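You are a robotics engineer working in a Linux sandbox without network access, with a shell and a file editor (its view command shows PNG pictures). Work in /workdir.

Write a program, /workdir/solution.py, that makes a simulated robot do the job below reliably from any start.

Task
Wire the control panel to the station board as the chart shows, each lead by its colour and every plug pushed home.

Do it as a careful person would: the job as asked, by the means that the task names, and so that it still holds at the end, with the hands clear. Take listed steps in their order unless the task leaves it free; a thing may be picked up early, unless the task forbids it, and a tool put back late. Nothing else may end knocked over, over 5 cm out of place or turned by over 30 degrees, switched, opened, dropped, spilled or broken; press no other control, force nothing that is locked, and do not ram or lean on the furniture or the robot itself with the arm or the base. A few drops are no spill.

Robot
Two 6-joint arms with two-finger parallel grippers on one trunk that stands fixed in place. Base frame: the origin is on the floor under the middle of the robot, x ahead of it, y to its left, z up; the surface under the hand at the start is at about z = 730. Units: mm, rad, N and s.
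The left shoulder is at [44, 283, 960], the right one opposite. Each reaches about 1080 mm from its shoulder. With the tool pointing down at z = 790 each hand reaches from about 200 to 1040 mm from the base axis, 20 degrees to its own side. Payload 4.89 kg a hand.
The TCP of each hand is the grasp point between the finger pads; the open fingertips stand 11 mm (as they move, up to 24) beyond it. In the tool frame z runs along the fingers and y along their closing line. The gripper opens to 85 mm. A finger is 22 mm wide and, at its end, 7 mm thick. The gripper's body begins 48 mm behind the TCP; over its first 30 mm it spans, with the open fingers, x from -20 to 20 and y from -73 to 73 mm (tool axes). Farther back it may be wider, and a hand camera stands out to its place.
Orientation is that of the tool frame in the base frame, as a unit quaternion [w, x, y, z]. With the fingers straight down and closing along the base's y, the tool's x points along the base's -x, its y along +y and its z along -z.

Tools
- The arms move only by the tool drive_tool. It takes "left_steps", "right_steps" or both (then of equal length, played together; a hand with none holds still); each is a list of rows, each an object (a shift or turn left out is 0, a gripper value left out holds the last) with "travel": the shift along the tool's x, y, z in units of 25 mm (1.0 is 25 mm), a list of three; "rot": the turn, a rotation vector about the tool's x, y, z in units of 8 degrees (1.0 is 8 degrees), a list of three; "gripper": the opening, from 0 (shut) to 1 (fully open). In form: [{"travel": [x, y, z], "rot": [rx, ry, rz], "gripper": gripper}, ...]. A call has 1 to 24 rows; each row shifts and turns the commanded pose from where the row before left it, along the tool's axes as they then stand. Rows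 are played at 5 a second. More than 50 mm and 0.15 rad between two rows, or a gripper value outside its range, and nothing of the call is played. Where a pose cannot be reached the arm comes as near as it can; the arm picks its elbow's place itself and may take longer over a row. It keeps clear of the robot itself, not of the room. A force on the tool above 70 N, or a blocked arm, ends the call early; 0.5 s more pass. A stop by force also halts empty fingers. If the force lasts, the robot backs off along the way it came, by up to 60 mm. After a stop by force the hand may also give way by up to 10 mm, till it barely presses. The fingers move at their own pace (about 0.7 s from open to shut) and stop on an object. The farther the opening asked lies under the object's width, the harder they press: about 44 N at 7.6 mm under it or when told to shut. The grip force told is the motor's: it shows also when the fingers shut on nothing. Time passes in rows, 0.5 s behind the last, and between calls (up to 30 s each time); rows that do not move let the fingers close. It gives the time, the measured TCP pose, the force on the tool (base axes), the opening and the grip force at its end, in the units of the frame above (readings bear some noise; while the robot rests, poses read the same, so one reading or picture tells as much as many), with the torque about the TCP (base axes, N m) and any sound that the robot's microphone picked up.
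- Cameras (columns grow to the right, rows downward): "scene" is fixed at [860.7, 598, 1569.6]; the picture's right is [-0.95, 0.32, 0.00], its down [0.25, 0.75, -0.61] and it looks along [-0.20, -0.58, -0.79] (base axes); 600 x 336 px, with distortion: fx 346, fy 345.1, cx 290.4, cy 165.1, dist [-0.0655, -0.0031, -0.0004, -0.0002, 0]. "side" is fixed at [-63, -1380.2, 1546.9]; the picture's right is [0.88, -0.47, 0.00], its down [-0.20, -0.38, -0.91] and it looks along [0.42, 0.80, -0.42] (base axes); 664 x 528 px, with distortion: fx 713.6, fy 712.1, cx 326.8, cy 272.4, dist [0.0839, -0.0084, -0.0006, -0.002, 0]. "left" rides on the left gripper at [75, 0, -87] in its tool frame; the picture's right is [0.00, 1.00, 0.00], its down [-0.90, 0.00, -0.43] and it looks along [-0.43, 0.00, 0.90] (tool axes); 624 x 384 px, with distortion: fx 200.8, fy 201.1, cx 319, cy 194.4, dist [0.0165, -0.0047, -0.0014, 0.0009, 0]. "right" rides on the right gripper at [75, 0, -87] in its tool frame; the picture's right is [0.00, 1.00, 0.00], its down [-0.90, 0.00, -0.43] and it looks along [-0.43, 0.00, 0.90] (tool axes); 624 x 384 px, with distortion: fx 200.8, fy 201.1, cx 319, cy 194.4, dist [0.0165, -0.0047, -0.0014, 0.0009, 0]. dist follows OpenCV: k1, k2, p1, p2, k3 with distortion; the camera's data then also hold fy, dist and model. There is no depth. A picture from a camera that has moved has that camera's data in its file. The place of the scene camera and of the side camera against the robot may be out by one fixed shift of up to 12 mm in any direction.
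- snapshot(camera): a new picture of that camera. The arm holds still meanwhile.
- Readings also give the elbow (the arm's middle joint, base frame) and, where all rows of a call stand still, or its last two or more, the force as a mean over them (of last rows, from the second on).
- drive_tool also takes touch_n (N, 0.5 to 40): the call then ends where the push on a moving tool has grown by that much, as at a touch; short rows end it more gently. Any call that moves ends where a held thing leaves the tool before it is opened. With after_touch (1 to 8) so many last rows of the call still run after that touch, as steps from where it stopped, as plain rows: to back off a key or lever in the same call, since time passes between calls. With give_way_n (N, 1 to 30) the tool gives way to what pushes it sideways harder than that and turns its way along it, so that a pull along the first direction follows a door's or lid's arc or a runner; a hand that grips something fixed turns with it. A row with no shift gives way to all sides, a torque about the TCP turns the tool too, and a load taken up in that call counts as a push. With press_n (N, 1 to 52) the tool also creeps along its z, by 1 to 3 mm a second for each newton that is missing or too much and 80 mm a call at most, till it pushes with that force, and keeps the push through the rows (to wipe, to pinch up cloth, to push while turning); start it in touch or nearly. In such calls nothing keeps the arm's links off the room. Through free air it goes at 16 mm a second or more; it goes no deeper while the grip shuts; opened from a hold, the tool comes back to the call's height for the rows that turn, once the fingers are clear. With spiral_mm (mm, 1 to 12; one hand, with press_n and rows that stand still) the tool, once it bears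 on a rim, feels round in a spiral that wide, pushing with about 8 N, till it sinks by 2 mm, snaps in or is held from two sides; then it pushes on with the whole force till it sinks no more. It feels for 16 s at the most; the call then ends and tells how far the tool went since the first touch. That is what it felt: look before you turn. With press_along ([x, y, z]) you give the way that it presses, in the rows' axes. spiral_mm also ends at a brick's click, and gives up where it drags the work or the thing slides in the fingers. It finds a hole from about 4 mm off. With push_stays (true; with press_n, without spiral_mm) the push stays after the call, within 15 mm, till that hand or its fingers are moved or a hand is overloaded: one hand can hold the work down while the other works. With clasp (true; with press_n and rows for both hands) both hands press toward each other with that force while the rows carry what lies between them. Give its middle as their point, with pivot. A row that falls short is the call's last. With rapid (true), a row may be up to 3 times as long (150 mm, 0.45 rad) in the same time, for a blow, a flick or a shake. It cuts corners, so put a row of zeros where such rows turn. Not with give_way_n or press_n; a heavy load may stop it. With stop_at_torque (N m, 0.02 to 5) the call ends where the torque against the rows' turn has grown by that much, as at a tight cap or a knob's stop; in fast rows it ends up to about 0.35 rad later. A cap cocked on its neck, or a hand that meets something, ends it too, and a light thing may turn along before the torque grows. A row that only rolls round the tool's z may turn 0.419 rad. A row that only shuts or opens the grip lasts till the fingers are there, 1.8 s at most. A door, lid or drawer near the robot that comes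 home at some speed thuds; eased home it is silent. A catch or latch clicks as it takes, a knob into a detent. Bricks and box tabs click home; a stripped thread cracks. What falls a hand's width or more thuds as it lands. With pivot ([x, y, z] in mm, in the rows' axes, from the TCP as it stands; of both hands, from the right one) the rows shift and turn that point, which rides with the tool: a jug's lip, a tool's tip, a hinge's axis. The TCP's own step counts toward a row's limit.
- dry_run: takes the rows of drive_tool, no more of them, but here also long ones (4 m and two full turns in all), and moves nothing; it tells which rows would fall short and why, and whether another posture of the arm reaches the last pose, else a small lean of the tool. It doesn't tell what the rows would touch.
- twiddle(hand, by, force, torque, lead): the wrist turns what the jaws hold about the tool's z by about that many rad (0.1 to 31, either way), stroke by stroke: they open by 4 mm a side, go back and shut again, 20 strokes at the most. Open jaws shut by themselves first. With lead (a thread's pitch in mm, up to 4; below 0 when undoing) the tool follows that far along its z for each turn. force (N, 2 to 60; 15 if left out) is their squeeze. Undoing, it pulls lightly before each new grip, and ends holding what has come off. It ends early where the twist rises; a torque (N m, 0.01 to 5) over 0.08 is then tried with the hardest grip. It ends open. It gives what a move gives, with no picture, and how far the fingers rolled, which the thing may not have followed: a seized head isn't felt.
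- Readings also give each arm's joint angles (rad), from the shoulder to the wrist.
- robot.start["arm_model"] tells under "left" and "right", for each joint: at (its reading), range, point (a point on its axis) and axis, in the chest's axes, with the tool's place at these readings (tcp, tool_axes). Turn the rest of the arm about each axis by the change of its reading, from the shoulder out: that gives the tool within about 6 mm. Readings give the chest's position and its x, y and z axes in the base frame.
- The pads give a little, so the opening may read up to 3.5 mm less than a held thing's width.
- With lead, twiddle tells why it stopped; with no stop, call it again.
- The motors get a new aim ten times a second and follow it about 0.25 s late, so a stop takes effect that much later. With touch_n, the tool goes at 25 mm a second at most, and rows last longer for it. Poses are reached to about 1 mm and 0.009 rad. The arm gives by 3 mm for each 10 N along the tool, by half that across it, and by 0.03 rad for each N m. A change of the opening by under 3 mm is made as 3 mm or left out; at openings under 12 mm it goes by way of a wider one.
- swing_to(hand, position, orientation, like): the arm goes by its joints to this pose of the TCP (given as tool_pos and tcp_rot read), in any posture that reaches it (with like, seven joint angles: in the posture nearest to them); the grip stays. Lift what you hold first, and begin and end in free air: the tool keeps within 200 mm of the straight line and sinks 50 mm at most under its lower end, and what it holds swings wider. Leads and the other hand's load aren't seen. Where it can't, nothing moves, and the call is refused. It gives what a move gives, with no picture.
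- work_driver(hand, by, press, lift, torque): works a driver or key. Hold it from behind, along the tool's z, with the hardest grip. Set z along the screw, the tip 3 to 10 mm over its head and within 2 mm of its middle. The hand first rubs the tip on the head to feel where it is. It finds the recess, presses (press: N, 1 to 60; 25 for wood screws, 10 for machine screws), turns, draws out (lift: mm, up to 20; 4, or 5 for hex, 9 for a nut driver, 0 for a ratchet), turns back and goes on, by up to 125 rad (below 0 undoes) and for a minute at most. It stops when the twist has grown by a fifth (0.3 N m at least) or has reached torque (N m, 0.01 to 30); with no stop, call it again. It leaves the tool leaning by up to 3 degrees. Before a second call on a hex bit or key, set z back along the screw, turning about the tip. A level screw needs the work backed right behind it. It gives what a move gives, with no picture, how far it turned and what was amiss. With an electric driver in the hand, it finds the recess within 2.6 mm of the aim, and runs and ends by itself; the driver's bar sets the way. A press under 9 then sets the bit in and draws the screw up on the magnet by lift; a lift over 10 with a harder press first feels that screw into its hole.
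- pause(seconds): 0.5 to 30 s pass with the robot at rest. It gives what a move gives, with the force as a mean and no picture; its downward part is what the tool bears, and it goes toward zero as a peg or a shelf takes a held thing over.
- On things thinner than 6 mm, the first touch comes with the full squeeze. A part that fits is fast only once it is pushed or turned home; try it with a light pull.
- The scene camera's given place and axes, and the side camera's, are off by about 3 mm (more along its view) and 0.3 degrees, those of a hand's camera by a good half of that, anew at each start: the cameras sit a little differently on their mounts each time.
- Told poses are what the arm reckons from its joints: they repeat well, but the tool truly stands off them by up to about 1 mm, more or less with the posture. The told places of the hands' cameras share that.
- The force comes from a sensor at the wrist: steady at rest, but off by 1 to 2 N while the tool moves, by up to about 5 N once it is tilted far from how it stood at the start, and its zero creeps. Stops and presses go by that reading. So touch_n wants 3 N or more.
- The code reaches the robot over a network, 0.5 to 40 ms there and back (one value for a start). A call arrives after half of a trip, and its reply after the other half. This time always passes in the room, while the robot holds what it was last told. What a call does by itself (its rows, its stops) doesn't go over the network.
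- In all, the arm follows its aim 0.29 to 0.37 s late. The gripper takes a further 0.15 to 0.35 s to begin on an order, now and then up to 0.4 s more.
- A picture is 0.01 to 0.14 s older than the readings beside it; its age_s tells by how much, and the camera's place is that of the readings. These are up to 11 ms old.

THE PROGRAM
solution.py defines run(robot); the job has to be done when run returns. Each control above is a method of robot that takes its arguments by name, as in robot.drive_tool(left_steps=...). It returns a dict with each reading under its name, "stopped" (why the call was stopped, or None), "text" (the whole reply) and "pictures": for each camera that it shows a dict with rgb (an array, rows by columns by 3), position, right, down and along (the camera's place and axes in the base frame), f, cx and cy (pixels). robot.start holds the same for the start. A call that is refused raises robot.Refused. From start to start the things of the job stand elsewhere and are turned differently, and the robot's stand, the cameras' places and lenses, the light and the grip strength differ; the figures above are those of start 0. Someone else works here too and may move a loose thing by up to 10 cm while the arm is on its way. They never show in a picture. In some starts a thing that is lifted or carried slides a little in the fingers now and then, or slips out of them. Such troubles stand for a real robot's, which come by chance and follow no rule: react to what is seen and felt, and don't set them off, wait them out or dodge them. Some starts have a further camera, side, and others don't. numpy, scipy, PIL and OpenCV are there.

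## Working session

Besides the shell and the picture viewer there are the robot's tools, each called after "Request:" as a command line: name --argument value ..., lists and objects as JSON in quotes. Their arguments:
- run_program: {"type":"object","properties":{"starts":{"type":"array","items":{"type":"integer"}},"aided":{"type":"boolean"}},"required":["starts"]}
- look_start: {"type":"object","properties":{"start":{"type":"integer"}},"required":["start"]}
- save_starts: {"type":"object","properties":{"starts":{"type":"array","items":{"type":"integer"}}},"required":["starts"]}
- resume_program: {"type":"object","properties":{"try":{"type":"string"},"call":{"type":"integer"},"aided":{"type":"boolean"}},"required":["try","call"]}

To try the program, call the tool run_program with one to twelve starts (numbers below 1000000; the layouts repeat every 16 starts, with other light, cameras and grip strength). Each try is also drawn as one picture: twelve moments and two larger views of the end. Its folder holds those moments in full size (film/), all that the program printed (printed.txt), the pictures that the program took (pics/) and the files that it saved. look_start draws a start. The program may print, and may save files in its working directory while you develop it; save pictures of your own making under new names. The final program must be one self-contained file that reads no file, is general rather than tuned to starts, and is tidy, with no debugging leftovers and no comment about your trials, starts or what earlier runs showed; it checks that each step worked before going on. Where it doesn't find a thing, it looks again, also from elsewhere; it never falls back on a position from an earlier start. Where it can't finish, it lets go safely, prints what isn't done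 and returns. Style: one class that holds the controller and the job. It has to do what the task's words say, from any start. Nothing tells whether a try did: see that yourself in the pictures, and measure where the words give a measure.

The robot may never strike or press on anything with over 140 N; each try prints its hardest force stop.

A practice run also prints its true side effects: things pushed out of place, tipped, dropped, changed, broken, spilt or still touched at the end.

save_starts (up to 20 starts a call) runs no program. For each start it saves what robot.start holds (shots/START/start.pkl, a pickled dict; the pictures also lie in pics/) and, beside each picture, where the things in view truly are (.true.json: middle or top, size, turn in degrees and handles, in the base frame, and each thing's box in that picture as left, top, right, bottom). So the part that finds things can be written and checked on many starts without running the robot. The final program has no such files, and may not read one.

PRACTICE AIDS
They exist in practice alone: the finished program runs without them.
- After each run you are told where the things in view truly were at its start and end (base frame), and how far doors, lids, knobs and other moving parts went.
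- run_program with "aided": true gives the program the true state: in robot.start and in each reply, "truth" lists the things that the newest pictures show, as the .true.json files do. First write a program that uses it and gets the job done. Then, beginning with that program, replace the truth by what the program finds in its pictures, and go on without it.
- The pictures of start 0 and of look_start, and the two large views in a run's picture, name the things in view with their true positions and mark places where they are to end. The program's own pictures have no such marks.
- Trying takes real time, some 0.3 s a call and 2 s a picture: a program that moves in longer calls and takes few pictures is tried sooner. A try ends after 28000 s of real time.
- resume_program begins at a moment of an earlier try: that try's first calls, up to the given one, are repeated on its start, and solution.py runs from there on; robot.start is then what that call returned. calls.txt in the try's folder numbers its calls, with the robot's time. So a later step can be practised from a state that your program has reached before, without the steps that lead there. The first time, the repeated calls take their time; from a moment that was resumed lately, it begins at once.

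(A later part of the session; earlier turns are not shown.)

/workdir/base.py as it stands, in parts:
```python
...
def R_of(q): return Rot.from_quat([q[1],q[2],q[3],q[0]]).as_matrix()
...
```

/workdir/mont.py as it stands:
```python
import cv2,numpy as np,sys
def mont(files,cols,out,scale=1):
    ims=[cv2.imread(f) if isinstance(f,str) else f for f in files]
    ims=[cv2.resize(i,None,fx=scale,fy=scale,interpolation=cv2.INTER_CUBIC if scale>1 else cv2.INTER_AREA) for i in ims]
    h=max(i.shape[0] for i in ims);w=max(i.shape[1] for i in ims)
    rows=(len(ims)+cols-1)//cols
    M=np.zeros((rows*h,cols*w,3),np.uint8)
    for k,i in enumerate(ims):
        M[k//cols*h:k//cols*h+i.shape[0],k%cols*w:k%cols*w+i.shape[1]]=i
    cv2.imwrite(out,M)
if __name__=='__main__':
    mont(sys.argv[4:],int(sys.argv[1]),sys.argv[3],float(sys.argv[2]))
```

View /workdir/v/a.png

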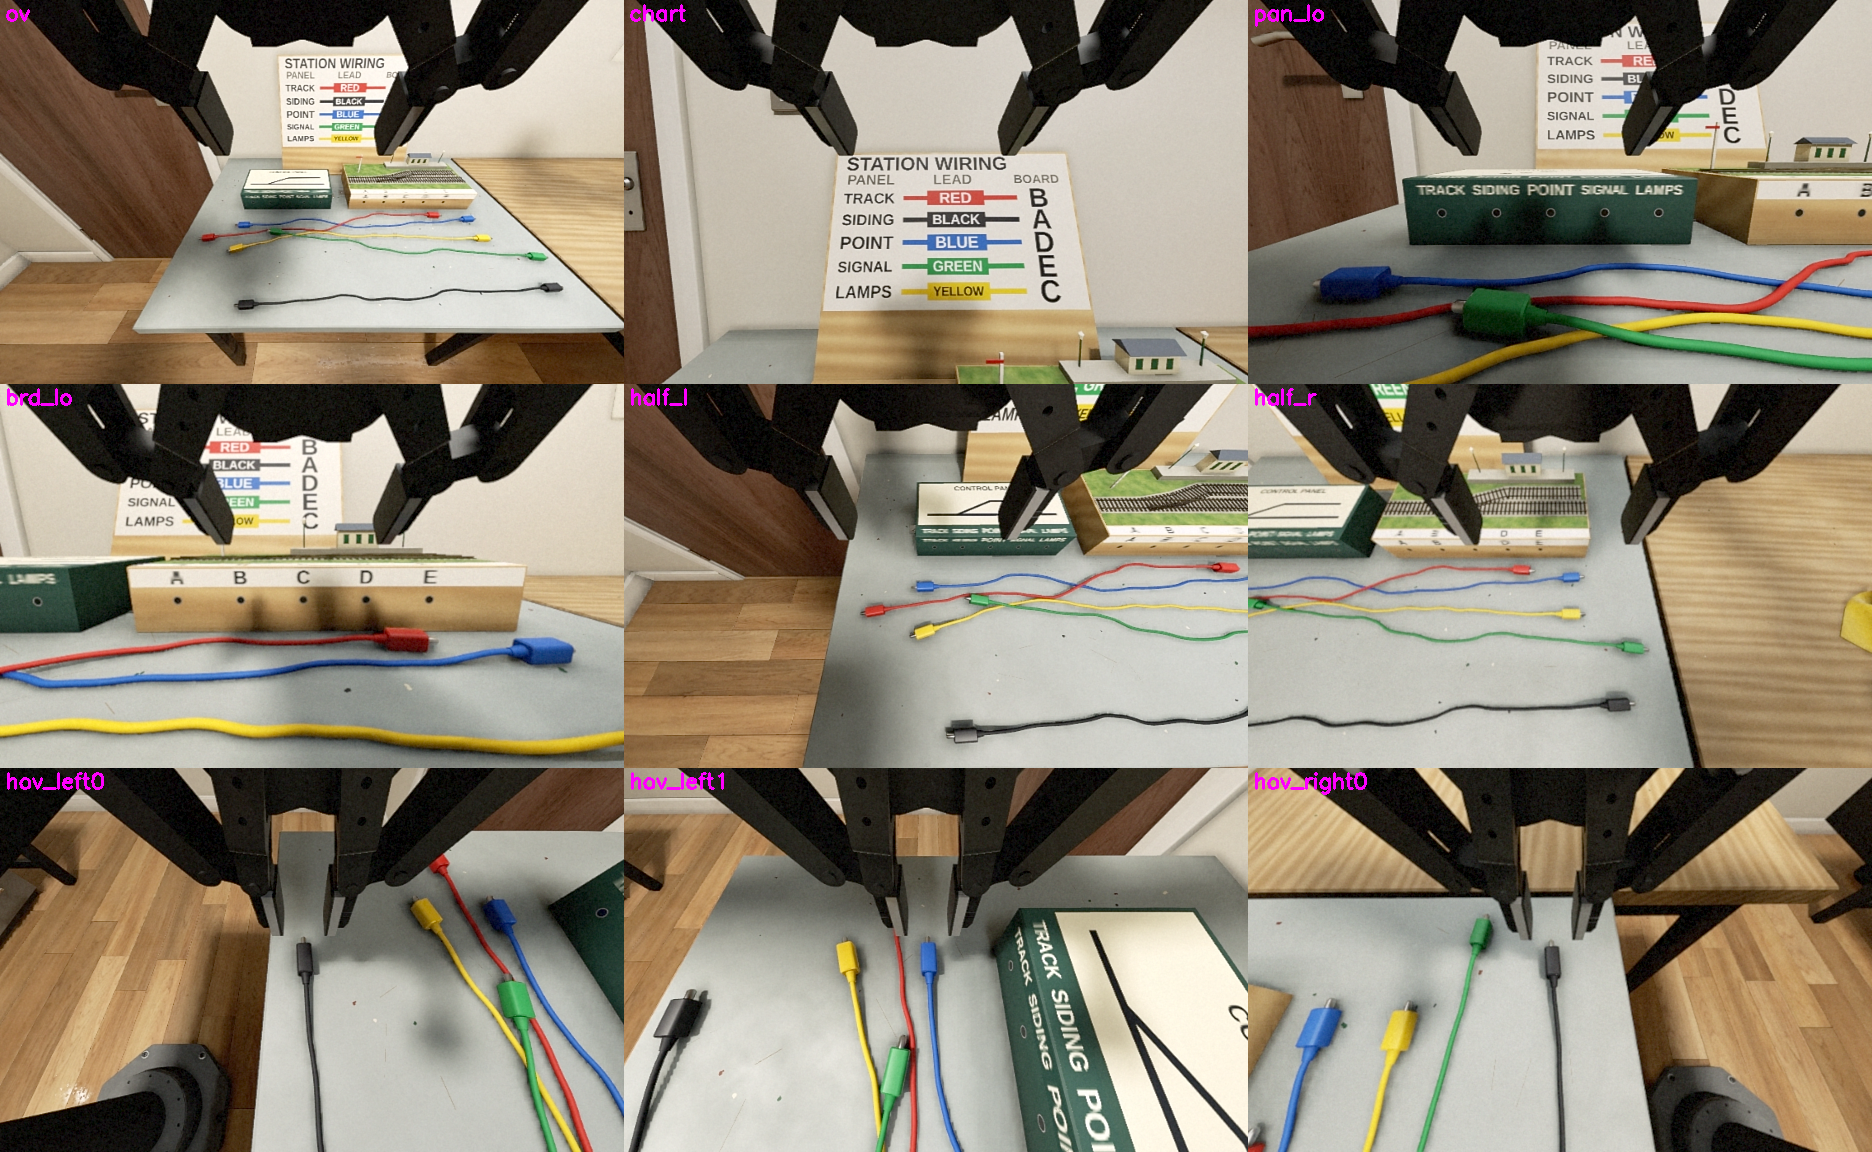

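View /workdir/start0/pics/000_scene.png

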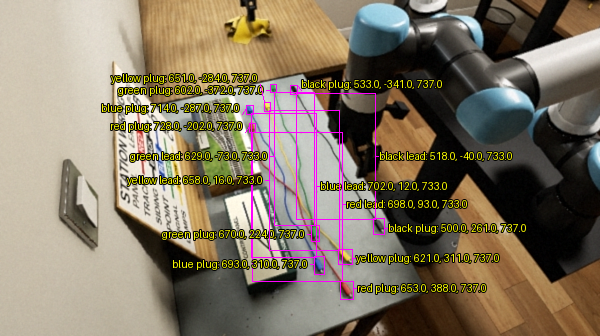

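```bash
cd /workdir && ls runs/006_start16/pics | head -8 && cat runs/006_start16/pics/$(ls runs/006_start16/pics | grep json | head -1) && cat > geo.py <<'EOF'
import re
from types import SimpleNamespace

import cv2
import numpy as np
from scipy import ndimage
from scipy.optimize import least_squares, linear_sum_assignment
from scipy.spatial.transform import Rotation

UP = np.array([0.0, 0.0, 1.0])
FREE_ROWS = 206


def heading(angle):
    return np.array([np.cos(angle), np.sin(angle), 0.0])


def ramp(value, low, high):
    return np.clip((value - low) / (high - low), 0.0, 1.0)


def make_view(picture):
    """A picture with its pinhole model."""
    u, _, vt = np.linalg.svd(np.array([picture['right'], picture['down'], picture['along']], float))
    return SimpleNamespace(
        rgb=np.asarray(picture['rgb'], np.float32), place=np.array(picture['position'], float), axes=u @ vt,
        focus=np.array([picture['f'], picture.get('fy', picture['f'])], float),
        centre=np.array([picture['cx'], picture['cy']], float),
        dist=np.array(picture.get('dist', np.zeros(5)), float))


def project(view, points):
    """Pixels of base-frame points; what lies far outside the picture gets a negative place."""
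    local = (np.asarray(points, float) - view.place) @ view.axes.T
    depth = np.maximum(local[..., 2], 1e-3)
    x, y = np.clip(local[..., 0] / depth, -9, 9), np.clip(local[..., 1] / depth, -9, 9)
    k1, k2, p1, p2, k3 = view.dist
    r2 = x * x + y * y
    radial = 1 + r2 * (k1 + r2 * (k2 + r2 * k3))
    bent = np.stack([x * radial + 2 * p1 * x * y + p2 * (r2 + 2 * x * x),
                     y * radial + 2 * p2 * x * y + p1 * (r2 + 2 * y * y)], -1)
    return np.where(r2[..., None] < 4.5, bent * view.focus + view.centre, -100.0)


def grid(origin, down, right, rows, columns):
    """Points of a plane, by rows and columns."""
    return np.asarray(origin, float) + np.multiply.outer(rows, down)[:, None] + np.multiply.outer(columns, right)[None]


def sample(view, points):
    """The colours at a grid of points, and which of them the camera sees past the fingers."""
    pixels = project(view, points).astype(np.float32)
    u, v = pixels[..., 0], pixels[..., 1]
    colours = cv2.remap(view.rgb, u, v, cv2.INTER_LINEAR, borderMode=cv2.BORDER_REPLICATE)
    return colours, (u > 1) & (u < view.rgb.shape[1] - 2) & (v > 1) & (v < FREE_ROWS)


def hsv(colours):
    """Hue in degrees, saturation and brightness."""
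    return cv2.split(cv2.cvtColor(np.ascontiguousarray(colours, np.float32), cv2.COLOR_RGB2HSV))


def hue_gap(hue, other):
    return np.abs((hue - other + 180) % 360 - 180)
EOF
cat > ds.py <<'EOF'
import glob,pickle,numpy as np,cv2
from mont import mont
DS=sorted(glob.glob('runs/006_*')+glob.glob('runs/007_*'))
def pk(d,n): return pickle.load(open(f'{d}/{n}.pkl','rb'))
def u8(im,g=1.0):
    im=np.clip(im,0,255); im=(255*(im/255.)**g).astype(np.uint8)
    return np.ascontiguousarray(im[...,::-1]) if im.ndim==3 else cv2.cvtColor(im,cv2.COLOR_GRAY2BGR)
EOF
cat > e1.py <<'EOF'
from geo import *
import geo
from ds import *
geo.FREE_ROWS=383
ims=[]
for d in DS:
    v=make_view(pk(d,'ov')); fx,py,_=pk(d,'truth')
    G=grid([0,0,730],[1,0,0],[0,1,0],np.arange(1250,400,-3.),np.arange(750,-650,-3.))
    c,ok=sample(v,G); ims.append(u8(c*ok[...,None]))
    def at(p):
        q=project(v,np.array(p,float)); x,y=np.round(q).astype(int); c=v.rgb[y-1:y+2,x-1:x+2].mean((0,1))
        h,s,vv=hsv(c[None,None]); return '%s h%3d s%.2f'%(np.round(c).astype(int),h[0,0],s[0,0])
    print(d[-7:],fx,py,'panel',at([fx,py-100,745]),'wood',at([fx,py-480,745]),'table',at([fx-270,py-200,730]),'grass',at([fx+35,py-480,790]))
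mont(ims,4,'v/a.png')
EOF
python e1.py
```

```text
000_left.json
000_left.png
000_right.json
000_right.png
000_scene.json
000_scene.png
000_side.json
000_side.png
{"position": [447.3, 203.3, 1163.7], "right": [0.0006, 1.0, -0.0006], "down": [0.9029, -0.0003, 0.43], "along": [0.43, -0.0008, -0.9029], "f": 200.8, "cx": 319.0, "cy": 194.4, "fy": 201.1, "dist": [0.0165, -0.0047, -0.0014, 0.0009, 0], "model": "radial", "age_s": 0.111}start16 756 324 panel [ 4 11  7] h147 s0.65 wood [152 108  57] h 32 s0.63 table [209 208 198] h 53 s0.05 grass [137 161  75] h 76 s0.54
start17 756 424 panel [18 31 17] h111 s0.46 wood [161 113  59] h 32 s0.63 table [182 181 167] h 57 s0.08 grass [167 182  97] h 70 s0.47
start18 856 424 panel [ 8 25 21] h166 s0.68 wood [123  98  57] h 37 s0.53 table [88 97 93] h150 s0.09 grass [121 142  86] h 82 s0.40
start19 806 474 panel [13 31 23] h154 s0.57 wood [142 104  56] h 32 s0.60 table [152 158 148] h 94 s0.06 grass [136 160  75] h 77 s0.53
start20 906 324 panel [12 28 23] h159 s0.56 wood [151 113  64] h 34 s0.58 table [155 159 151] h 90 s0.06 grass [152 165 103] h 72 s0.37
start21 756 424 panel [14 34 31] h169 s0.58 wood [160 129  79] h 37 s0.51 table [170 182 181] h174 s0.07 grass [145 173 102] h 83 s0.41
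start22 806 474 panel [11 27 20] h155 s0.59 wood [144 107  59] h 33 s0.59 table [141 149 143] h136 s0.05 grass [152 174 108] h 79 s0.38
start23 756 474 panel [ 7 19 14] h152 s0.65 wood [133  97  52] h 33 s0.61 table [170 174 166] h 87 s0.05 grass [121 143  71] h 78 s0.51
start24 806 374 panel [ 7 24 22] h171 s0.70 wood [127 101  62] h 35 s0.52 table [127 141 141] h183 s0.10 grass [116 139  86] h 85 s0.38
start25 806 424 panel [ 9 29 23] h162 s0.68 wood [134 103  57] h 36 s0.57 table [114 121 116] h131 s0.06 grass [166 181 130] h 78 s0.28
start27 756 374 panel [11 13  8] h 80 s0.36 wood [125  92  50] h 33 s0.60 table [170 176 169] h106 s0.04 grass [125 143  81] h 77 s0.44
start29 806 424 panel [18 36 27] h150 s0.48 wood [158 118  64] h 34 s0.59 table [133 137 126] h 81 s0.08 grass [162 183  95] h 74 s0.48
```

View /workdir/v/a.png

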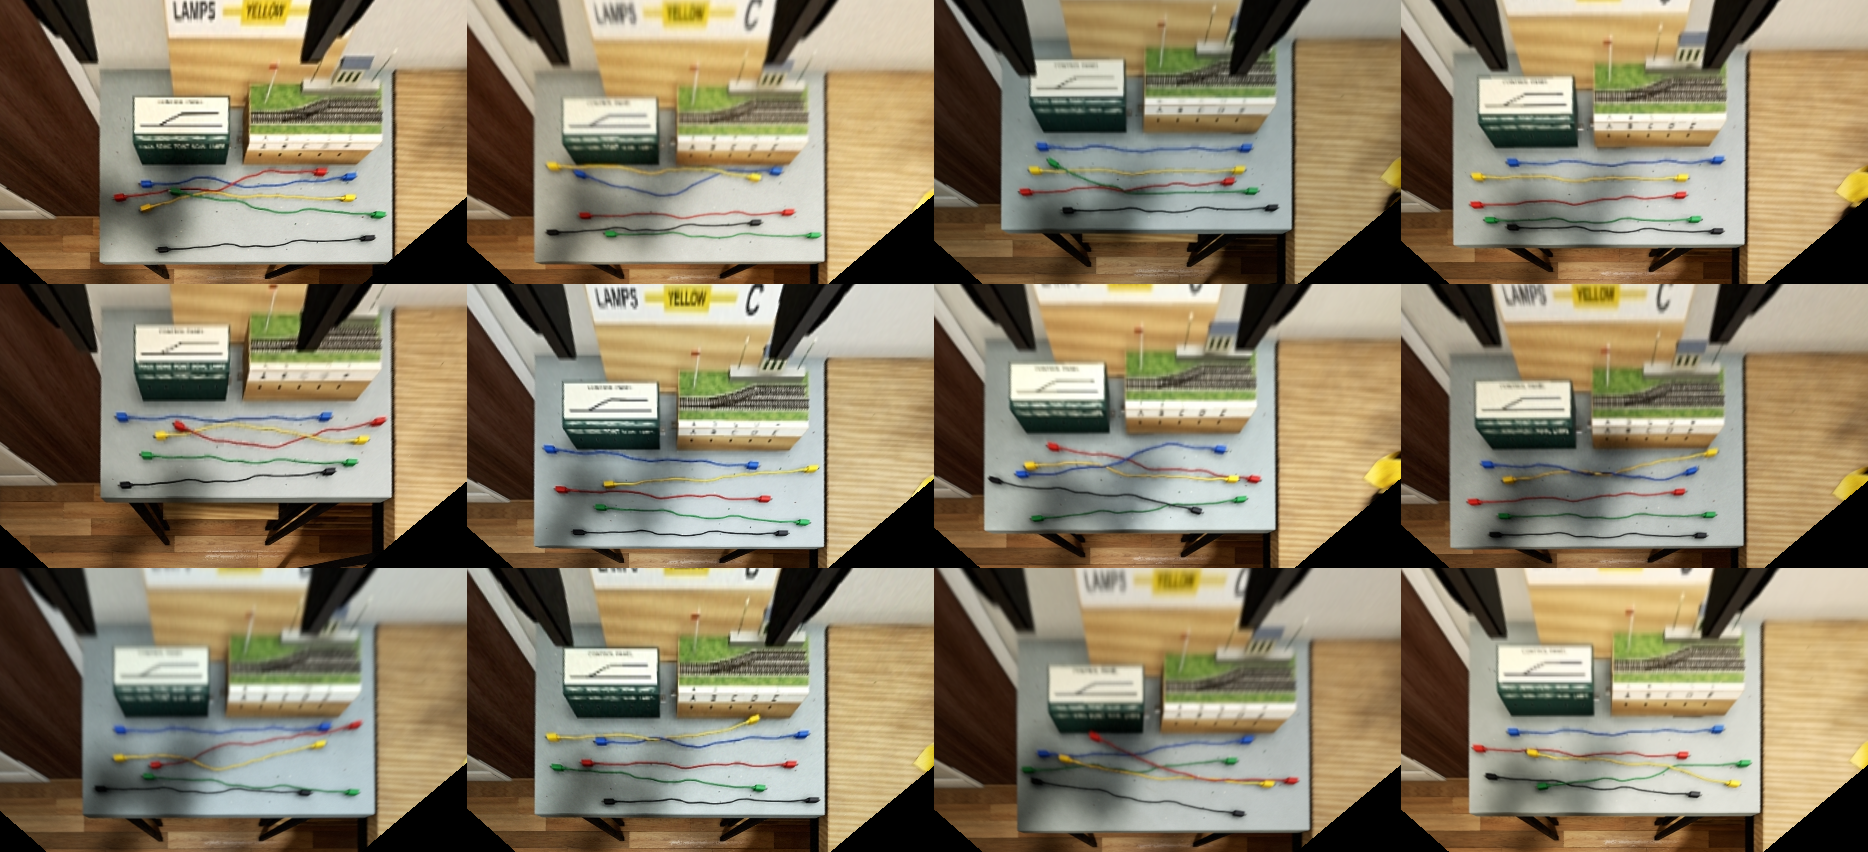

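```bash
cd /workdir && cat > e2.py <<'EOF'
from geo import *
from ds import *
from base import R_of
for d in DS:
  for n,h in (('half_l','left'),('half_r','right'),('hov_left0','left')):
    p=pk(d,n); v=make_view(p); r=p['read']; t=np.array(r[h+'_tool_pos']); R=R_of(r[h+'_tcp_rot'])
    w=r[h+'_width']
    print(d[-7:],n,v.rgb.shape,v.focus,v.centre,np.round(R.T@(v.place-t),1),np.round(R.T@v.axes[2],3),w,np.round(project(v,t+R@[11,w/2,11 if w>80 else 24])))
EOF
python e2.py | awk 'NR%1==0' | head -40
```

```text
start16 half_l (384, 624, 3) [200.8 201.1] [319.  194.4] [ 75.3   0.3 -86.7] [-0.429 -0.001  0.903] 85.3 [393. 223.]
start16 half_r (384, 624, 3) [200.8 201.1] [319.  194.4] [ 74.5   0.6 -87.3] [-0.429 -0.002  0.903] 85.3 [392. 221.]
start16 hov_left0 (384, 624, 3) [200.8 201.1] [319.  194.4] [ 74.9   0.1 -86.5] [-0.431  0.001  0.902] 25.5 [339. 210.]
start17 half_l (384, 624, 3) [200.8 201.1] [319.  194.4] [ 75.2   0.  -86.5] [-0.43   0.002  0.903] 85.2 [393. 222.]
start17 half_r (384, 624, 3) [200.8 201.1] [319.  194.4] [ 75.1   0.6 -86.9] [-0.432 -0.001  0.902] 85.2 [392. 221.]
start17 hov_left0 (384, 624, 3) [200.8 201.1] [319.  194.4] [ 74.7   0.5 -86.4] [-0.43  -0.002  0.903] 26.1 [339. 210.]
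start18 half_l (384, 624, 3) [200.8 201.1] [319.  194.4] [ 74.7  -0.2 -86.7] [-0.43  -0.     0.903] 85.1 [393. 221.]
start18 half_r (384, 624, 3) [200.8 201.1] [319.  194.4] [ 75.4  -0.1 -87.2] [-0.431 -0.002  0.902] 85.1 [393. 222.]
start18 hov_left0 (384, 624, 3) [200.8 201.1] [319.  194.4] [ 75.3  -0.2 -86.4] [-0.43  -0.002  0.903] 25.3 [340. 211.]
start19 half_l (384, 624, 3) [200.8 201.1] [319.  194.4] [ 75.2  -0.3 -86.6] [-0.431 -0.     0.903] 85.1 [394. 222.]
start19 half_r (384, 624, 3) [200.8 201.1] [319.  194.4] [ 75.3   0.1 -87.2] [-0.43  -0.001  0.903] 85.1 [393. 222.]
start19 hov_left0 (384, 624, 3) [200.8 201.1] [319.  194.4] [ 75.4   0.2 -86.9] [-0.428 -0.001  0.904] 25.3 [339. 211.]
start20 half_l (384, 624, 3) [200.8 201.1] [319.  194.4] [ 75.1   0.2 -86.6] [-0.431 -0.001  0.903] 85.1 [393. 222.]
start20 half_r (384, 624, 3) [200.8 201.1] [319.  194.4] [ 74.8   0.1 -87.2] [-0.431 -0.002  0.902] 85.1 [393. 221.]
start20 hov_left0 (384, 624, 3) [200.8 201.1] [319.  194.4] [ 74.9  -0.3 -86.6] [-0.429  0.     0.903] 25.1 [339. 210.]
start21 half_l (384, 624, 3) [200.8 201.1] [319.  194.4] [ 74.6   0.1 -86.7] [-0.429  0.001  0.903] 85.3 [393. 221.]
start21 half_r (384, 624, 3) [200.8 201.1] [319.  194.4] [ 74.9  -0.3 -87.4] [-0.429  0.     0.903] 85.3 [393. 221.]
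start21 hov_left0 (384, 624, 3) [200.8 201.1] [319.  194.4] [ 75.1  -0.  -86.6] [-0.432  0.     0.902] 26.0 [339. 210.]
start22 half_l (384, 624, 3) [200.8 201.1] [319.  194.4] [ 75.   -0.3 -86.7] [-0.43   0.001  0.903] 85.0 [393. 222.]
start22 half_r (384, 624, 3) [200.8 201.1] [319.  194.4] [ 75.3   0.1 -87.4] [-0.43  -0.001  0.903] 85.0 [393. 222.]
start22 hov_left0 (384, 624, 3) [200.8 201.1] [319.  194.4] [ 75.2   0.1 -86.7] [-0.431  0.001  0.902] 25.2 [339. 210.]
start23 half_l (384, 624, 3) [200.8 201.1] [319.  194.4] [ 74.7   0.  -86.4] [-0.428  0.001  0.904] 85.2 [393. 222.]
start23 half_r (384, 624, 3) [200.8 201.1] [319.  194.4] [ 74.4  -0.1 -87.1] [-0.428  0.001  0.904] 85.2 [393. 221.]
start23 hov_left0 (384, 624, 3) [200.8 201.1] [319.  194.4] [ 74.8  -0.1 -86.4] [-0.43   0.002  0.903] 26.0 [339. 210.]
start24 half_l (384, 624, 3) [200.8 201.1] [319.  194.4] [ 75.3   0.4 -86.3] [-0.428  0.     0.904] 85.1 [393. 223.]
start24 half_r (384, 624, 3) [200.8 201.1] [319.  194.4] [ 74.5   0.1 -87.2] [-0.43   0.001  0.903] 85.1 [392. 221.]
start24 hov_left0 (384, 624, 3) [200.8 201.1] [319.  194.4] [ 74.7   0.4 -86.5] [-0.431  0.     0.902] 25.6 [339. 210.]
start25 half_l (384, 624, 3) [200.8 201.1] [319.  194.4] [ 75.   -0.1 -86.7] [-0.431 -0.001  0.902] 85.1 [393. 222.]
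start25 half_r (384, 624, 3) [200.8 201.1] [319.  194.4] [ 75.1  -0.5 -87.4] [-0.431 -0.     0.903] 85.1 [393. 221.]
start25 hov_left0 (384, 624, 3) [200.8 201.1] [319.  194.4] [ 75.2  -0.3 -86.8] [-0.429  0.     0.903] 25.9 [340. 211.]
start27 half_l (384, 624, 3) [200.8 201.1] [319.  194.4] [ 75.1   0.6 -86.4] [-0.43   0.001  0.903] 85.1 [392. 222.]
start27 half_r (384, 624, 3) [200.8 201.1] [319.  194.4] [ 74.5   0.2 -86.8] [-0.431 -0.     0.902] 85.1 [393. 221.]
start27 hov_left0 (384, 624, 3) [200.8 201.1] [319.  194.4] [ 74.7  -0.4 -86.7] [-0.432  0.002  0.902] 25.5 [339. 210.]
start29 half_l (384, 624, 3) [200.8 201.1] [319.  194.4] [ 74.5   0.1 -86.4] [-0.43   0.     0.903] 85.0 [393. 221.]
start29 half_r (384, 624, 3) [200.8 201.1] [319.  194.4] [ 74.5  -0.2 -87. ] [-0.43   0.     0.903] 85.0 [393. 221.]
start29 hov_left0 (384, 624, 3) [200.8 201.1] [319.  194.4] [ 74.7   0.1 -86.3] [-0.43  -0.001  0.903] 25.5 [339. 210.]
```

```bash
cd /workdir && python - <<'EOF'
s=open('geo.py').read()
s=s.replace("FREE_ROWS = 206\n","")
s=s.replace('''def make_view(picture):
    """A picture with its pinhole model."""''','''def make_view(picture, fingertip):
    """A hand picture with its pinhole model, and the row from which the fingers are in the way."""''')
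s=s.replace("    return SimpleNamespace(\n        rgb=","    view = SimpleNamespace(\n        rgb=")
s=s.replace("np.zeros(5)), float))\n","np.zeros(5)), float))\n    view.free_rows = project(view, fingertip)[1] - 1\n    return view\n")
s=s.replace("(v < FREE_ROWS)","(v < view.free_rows)")
open('geo.py','w').write(s)
EOF
cat >> ds.py <<'EOF'
from base import R_of
from geo import make_view
def view(d,n):
    p=pk(d,n); h='right' if ('right' in n or n in('brd_lo','half_r')) else 'left'
    r=p['read']; t=np.array(r[h+'_tool_pos']); R=R_of(r[h+'_tcp_rot'])
    return make_view(p,t+R@[11,0,12 if r[h+'_width']>80 else 25])
EOF
cat > vis1.py <<'EOF'
from geo import *


def disk(size):
    size = int(round(size)) | 1
    return cv2.getStructuringElement(cv2.MORPH_ELLIPSE, (size, size))


def opened(mask, size):
    return cv2.morphologyEx(mask.astype(np.uint8), cv2.MORPH_OPEN, disk(size)) > 0


def closed(mask, size):
    return cv2.morphologyEx(mask.astype(np.uint8), cv2.MORPH_CLOSE, disk(size)) > 0


def grey_gains(colours, where):
    """Gains that make the prevailing grey among these colours neutral and as bright as 1."""
    pixels = colours[where]
    if len(pixels) < 50:
        return np.full(3, 1 / 160, np.float32)
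    top = pixels.max(1)
    grey = (top - pixels.min(1) < 0.22 * top) & (top > 0.5 * np.median(top))
    return 1 / np.maximum(np.median(pixels[grey] if grey.sum() > 50 else pixels, 0), 1)


def is_grey(colours):
    _, saturation, value = hsv(colours)
    return (saturation < 0.22) & (value > 0.25)


def is_panel(colours):
    red, green, _ = cv2.split(colours)
    return (colours.max(-1) < 0.42) & (red < 0.25) & (green > red)


def is_wood(colours):
    hue, saturation, value = hsv(colours)
    return (hue_gap(hue, 32) < 16) & (saturation > 0.33) & (value > 0.12)


def fit_line(x, y, tolerance):
    """The line x = a + b y that most of the points lie on, and which of them do."""
    best = np.zeros(len(x), bool)
    for slope in np.arange(-0.5, 0.5, 0.01):
        offset = x - slope * y
        order = np.sort(offset)
        first = np.argmax(np.searchsorted(order, order + 2 * tolerance) - np.arange(len(order)))
        near = np.abs(offset - order[first] - tolerance) <= tolerance
        if near.sum() > best.sum():
            best = near
    for _ in range(3):
        b, a = np.polyfit(y[best], x[best], 1)
        best = np.abs(x - a - b * y) <= tolerance
    return a, b, best


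def find_face(view, table_z, looks_like, centre, reach, step):
    """The upright front of a box that stands on the table: its foot's middle, inward normal and width."""
    rows, columns = np.arange(-reach[0], reach[0], step), np.arange(-reach[1], reach[1], step)
    points = grid([centre[0], centre[1], table_z], [1, 0, 0], [0, 1, 0], rows, columns)
    colours, seen = sample(view, points)
    gains = grey_gains(colours, seen)
    colours = cv2.GaussianBlur(colours * gains, (0, 0), 0.8)
    solid = opened(closed(looks_like(colours), 6 / step) & seen, 22 / step)
    table = closed(is_grey(colours) & seen, 22 / step)
    gap = int(12 / step)
    foot = solid & ~np.roll(solid, 1, 0) & np.roll(table, gap, 0) & np.roll(table, 3 * gap, 0)
    labels, count = ndimage.label(solid)
    if not foot.any():
        return None
    foot &= labels == np.argmax(np.bincount(labels[foot], minlength=count + 1))
    if foot.sum() * step < 80:
        return None
    x, y = points[foot][:, 0] - step / 2, points[foot][:, 1]
    a, b, on_line = fit_line(x, y, 1.2 * step)
    normal = heading(-np.arctan(b))
    left = np.cross(UP, normal)
    middle = np.median(y[on_line])
    origin = np.array([a + b * middle, middle, table_z])
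    along = np.arange(-400.0, 400.0)
    colours, seen = sample(view, grid(origin, UP, left, np.arange(8.0, 22.0), along))
    run = (looks_like(colours * gains) & seen).mean(0) > 0.4
    run = ndimage.binary_closing(run, np.ones(25))
    labels, _ = ndimage.label(run)
    if not run[400]:
        return None
    span = along[labels == labels[400]]
    width = span[-1] - span[0]
    if not 150 < width < 500:
        return None
    return SimpleNamespace(foot=origin + left * span.mean(), normal=normal, left=left, width=width, gains=gains)


def find_table(view, table_z, face):
    """How far the table reaches in front of a box's face and to both sides: front, left, right."""
    rows, columns = np.arange(-600.0, -30.0, 3), np.arange(-1000.0, 1000.0, 3)
    colours, seen = sample(view, grid(face.foot, face.normal, face.left, rows, columns))
    table = opened(closed(is_grey(colours * face.gains) & seen, 7), 15)
    labels, _ = ndimage.label(table)
    table = labels == np.argmax(np.bincount(labels[-40:][table[-40:]], minlength=1))
    across = table[table.sum(1) > 0.6 * table.sum(1).max()].mean(0) > 0.5
    deep = table[:, across].mean(1) > 0.5
    return rows[deep][0], columns[across][-1], columns[across][0]
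EOF
cat > e3.py <<'EOF'
from vis1 import *
from ds import *
import time
for d in DS:
    fx,py,_=pk(d,'truth'); v=view(d,'ov'); t=time.time()
    o=[]
    P=find_face(v,730,is_panel,(750,50),(350,700),2.5); B=find_face(v,730,is_wood,(750,50),(350,700),2.5)
    T=find_table(v,730,P)
    P2=find_face(view(d,'pan_lo'),730,is_panel,P.foot,(70,P.width/2+30),1)
    B2=find_face(view(d,'brd_lo'),730,is_wood,B.foot,(70,B.width/2+30),1)
    for f in (P,P2,B,B2):
        o.append('None' if f is None else '%5.1f %6.1f %4.1f w%3d |'%(f.foot[0]-fx,f.foot[1]-py,np.degrees(np.arcsin(f.normal[1])),f.width))
    print(d[-2:],*o,T,round(time.time()-t,2))
EOF
python e3.py
```

```text
16   0.4 -125.0  1.0 w247 |   2.1 -121.5  0.7 w246 |   2.7 -469.0  0.0 w345 |  -2.2 -470.0  0.3 w333 | (np.float64(-300.0), np.float64(254.0), np.float64(-622.0)) 0.15
17   6.1 -121.8 -2.9 w254 | None   0.7 -467.8  0.8 w339 |  -1.9 -469.8  0.2 w331 | (np.float64(-291.0), np.float64(239.0), np.float64(-631.0)) 0.12
18   0.1 -125.2 -0.1 w247 |  -4.4 -126.8  2.1 w241 |  -2.1 -468.2 -0.0 w338 |  -0.9 -471.2 -0.1 w341 | (np.float64(-303.0), np.float64(251.0), np.float64(-622.0)) 0.12
19   4.8 -129.5  0.6 w248 |   3.5 -129.0  2.0 w250 |   5.3 -474.8  1.0 w342 |  -0.1 -472.8  0.5 w344 | (np.float64(-300.0), np.float64(251.0), np.float64(-622.0)) 0.14
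20  -4.4 -125.2  0.2 w246 |  -4.5 -125.3  1.6 w243 |  -4.3 -467.3  0.3 w342 |   4.0 -469.7  0.1 w342 | (np.float64(-303.0), np.float64(251.0), np.float64(-622.0)) 0.12
21  -0.3 -126.8 -0.3 w249 |  -2.5 -104.8  0.1 w200 |  -2.1 -470.0 -0.0 w336 |  -1.0 -471.0  0.5 w333 | (np.float64(-297.0), np.float64(251.0), np.float64(-619.0)) 0.12
22   0.3 -125.3  0.0 w249 |  -1.8 -127.3  1.4 w246 |  -2.2 -468.2  0.0 w337 |   3.2 -466.2 -0.5 w343 | (np.float64(-300.0), np.float64(251.0), np.float64(-622.0)) 0.12
23   1.2 -123.7  0.9 w250 |  -0.5 -104.8  1.7 w206 |   2.4 -469.2  0.3 w340 |   0.7 -469.2  0.3 w335 | (np.float64(-300.0), np.float64(257.0), np.float64(-625.0)) 0.13
24  -0.2 -121.5 -0.5 w244 |  -4.5 -126.0  2.0 w244 |   0.1 -467.0  0.1 w341 |  -4.9 -468.5  0.2 w330 | (np.float64(-300.0), np.float64(251.0), np.float64(-628.0)) 0.12
25  -2.1 -127.0 -0.0 w248 |  -4.2 -124.5  0.1 w242 |  -4.7 -469.2 -0.0 w338 |  -4.4 -469.7  0.3 w327 | (np.float64(-300.0), np.float64(251.0), np.float64(-619.0)) 0.12
27  -1.8 -124.0 -1.4 w246 |  -0.5  -98.0  0.3 w193 |   0.9 -469.2  0.6 w342 |  -1.3 -469.7 -0.3 w346 | (np.float64(-291.0), np.float64(242.0), np.float64(-631.0)) 0.13
29   4.3 -127.2  0.4 w246 |   3.5 -127.3  0.9 w249 |   2.9 -470.7  0.1 w339 |   4.2 -465.7 -0.5 w347 | (np.float64(-303.0), np.float64(251.0), np.float64(-622.0)) 0.12
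```

```bash
cd /workdir && cat > e4.py <<'EOF'
from vis1 import *
from ds import *
ims=[]
for d in DS:
    fx,py,_=pk(d,'truth'); v=view(d,'ov')
    for n,f in(('pan_lo',is_panel),('brd_lo',is_wood)):
        P=find_face(v,730,f,(750,50),(350,700),2.5)
        c,ok=sample(view(d,n),grid(P.foot,UP,P.left,np.arange(70,-5,-.5),np.arange(190,-190,-.5)))
        ims.append(u8(c,.6))
mont(ims,2,'v/a.png')
EOF
python e4.py
```

```text
(no output)
```

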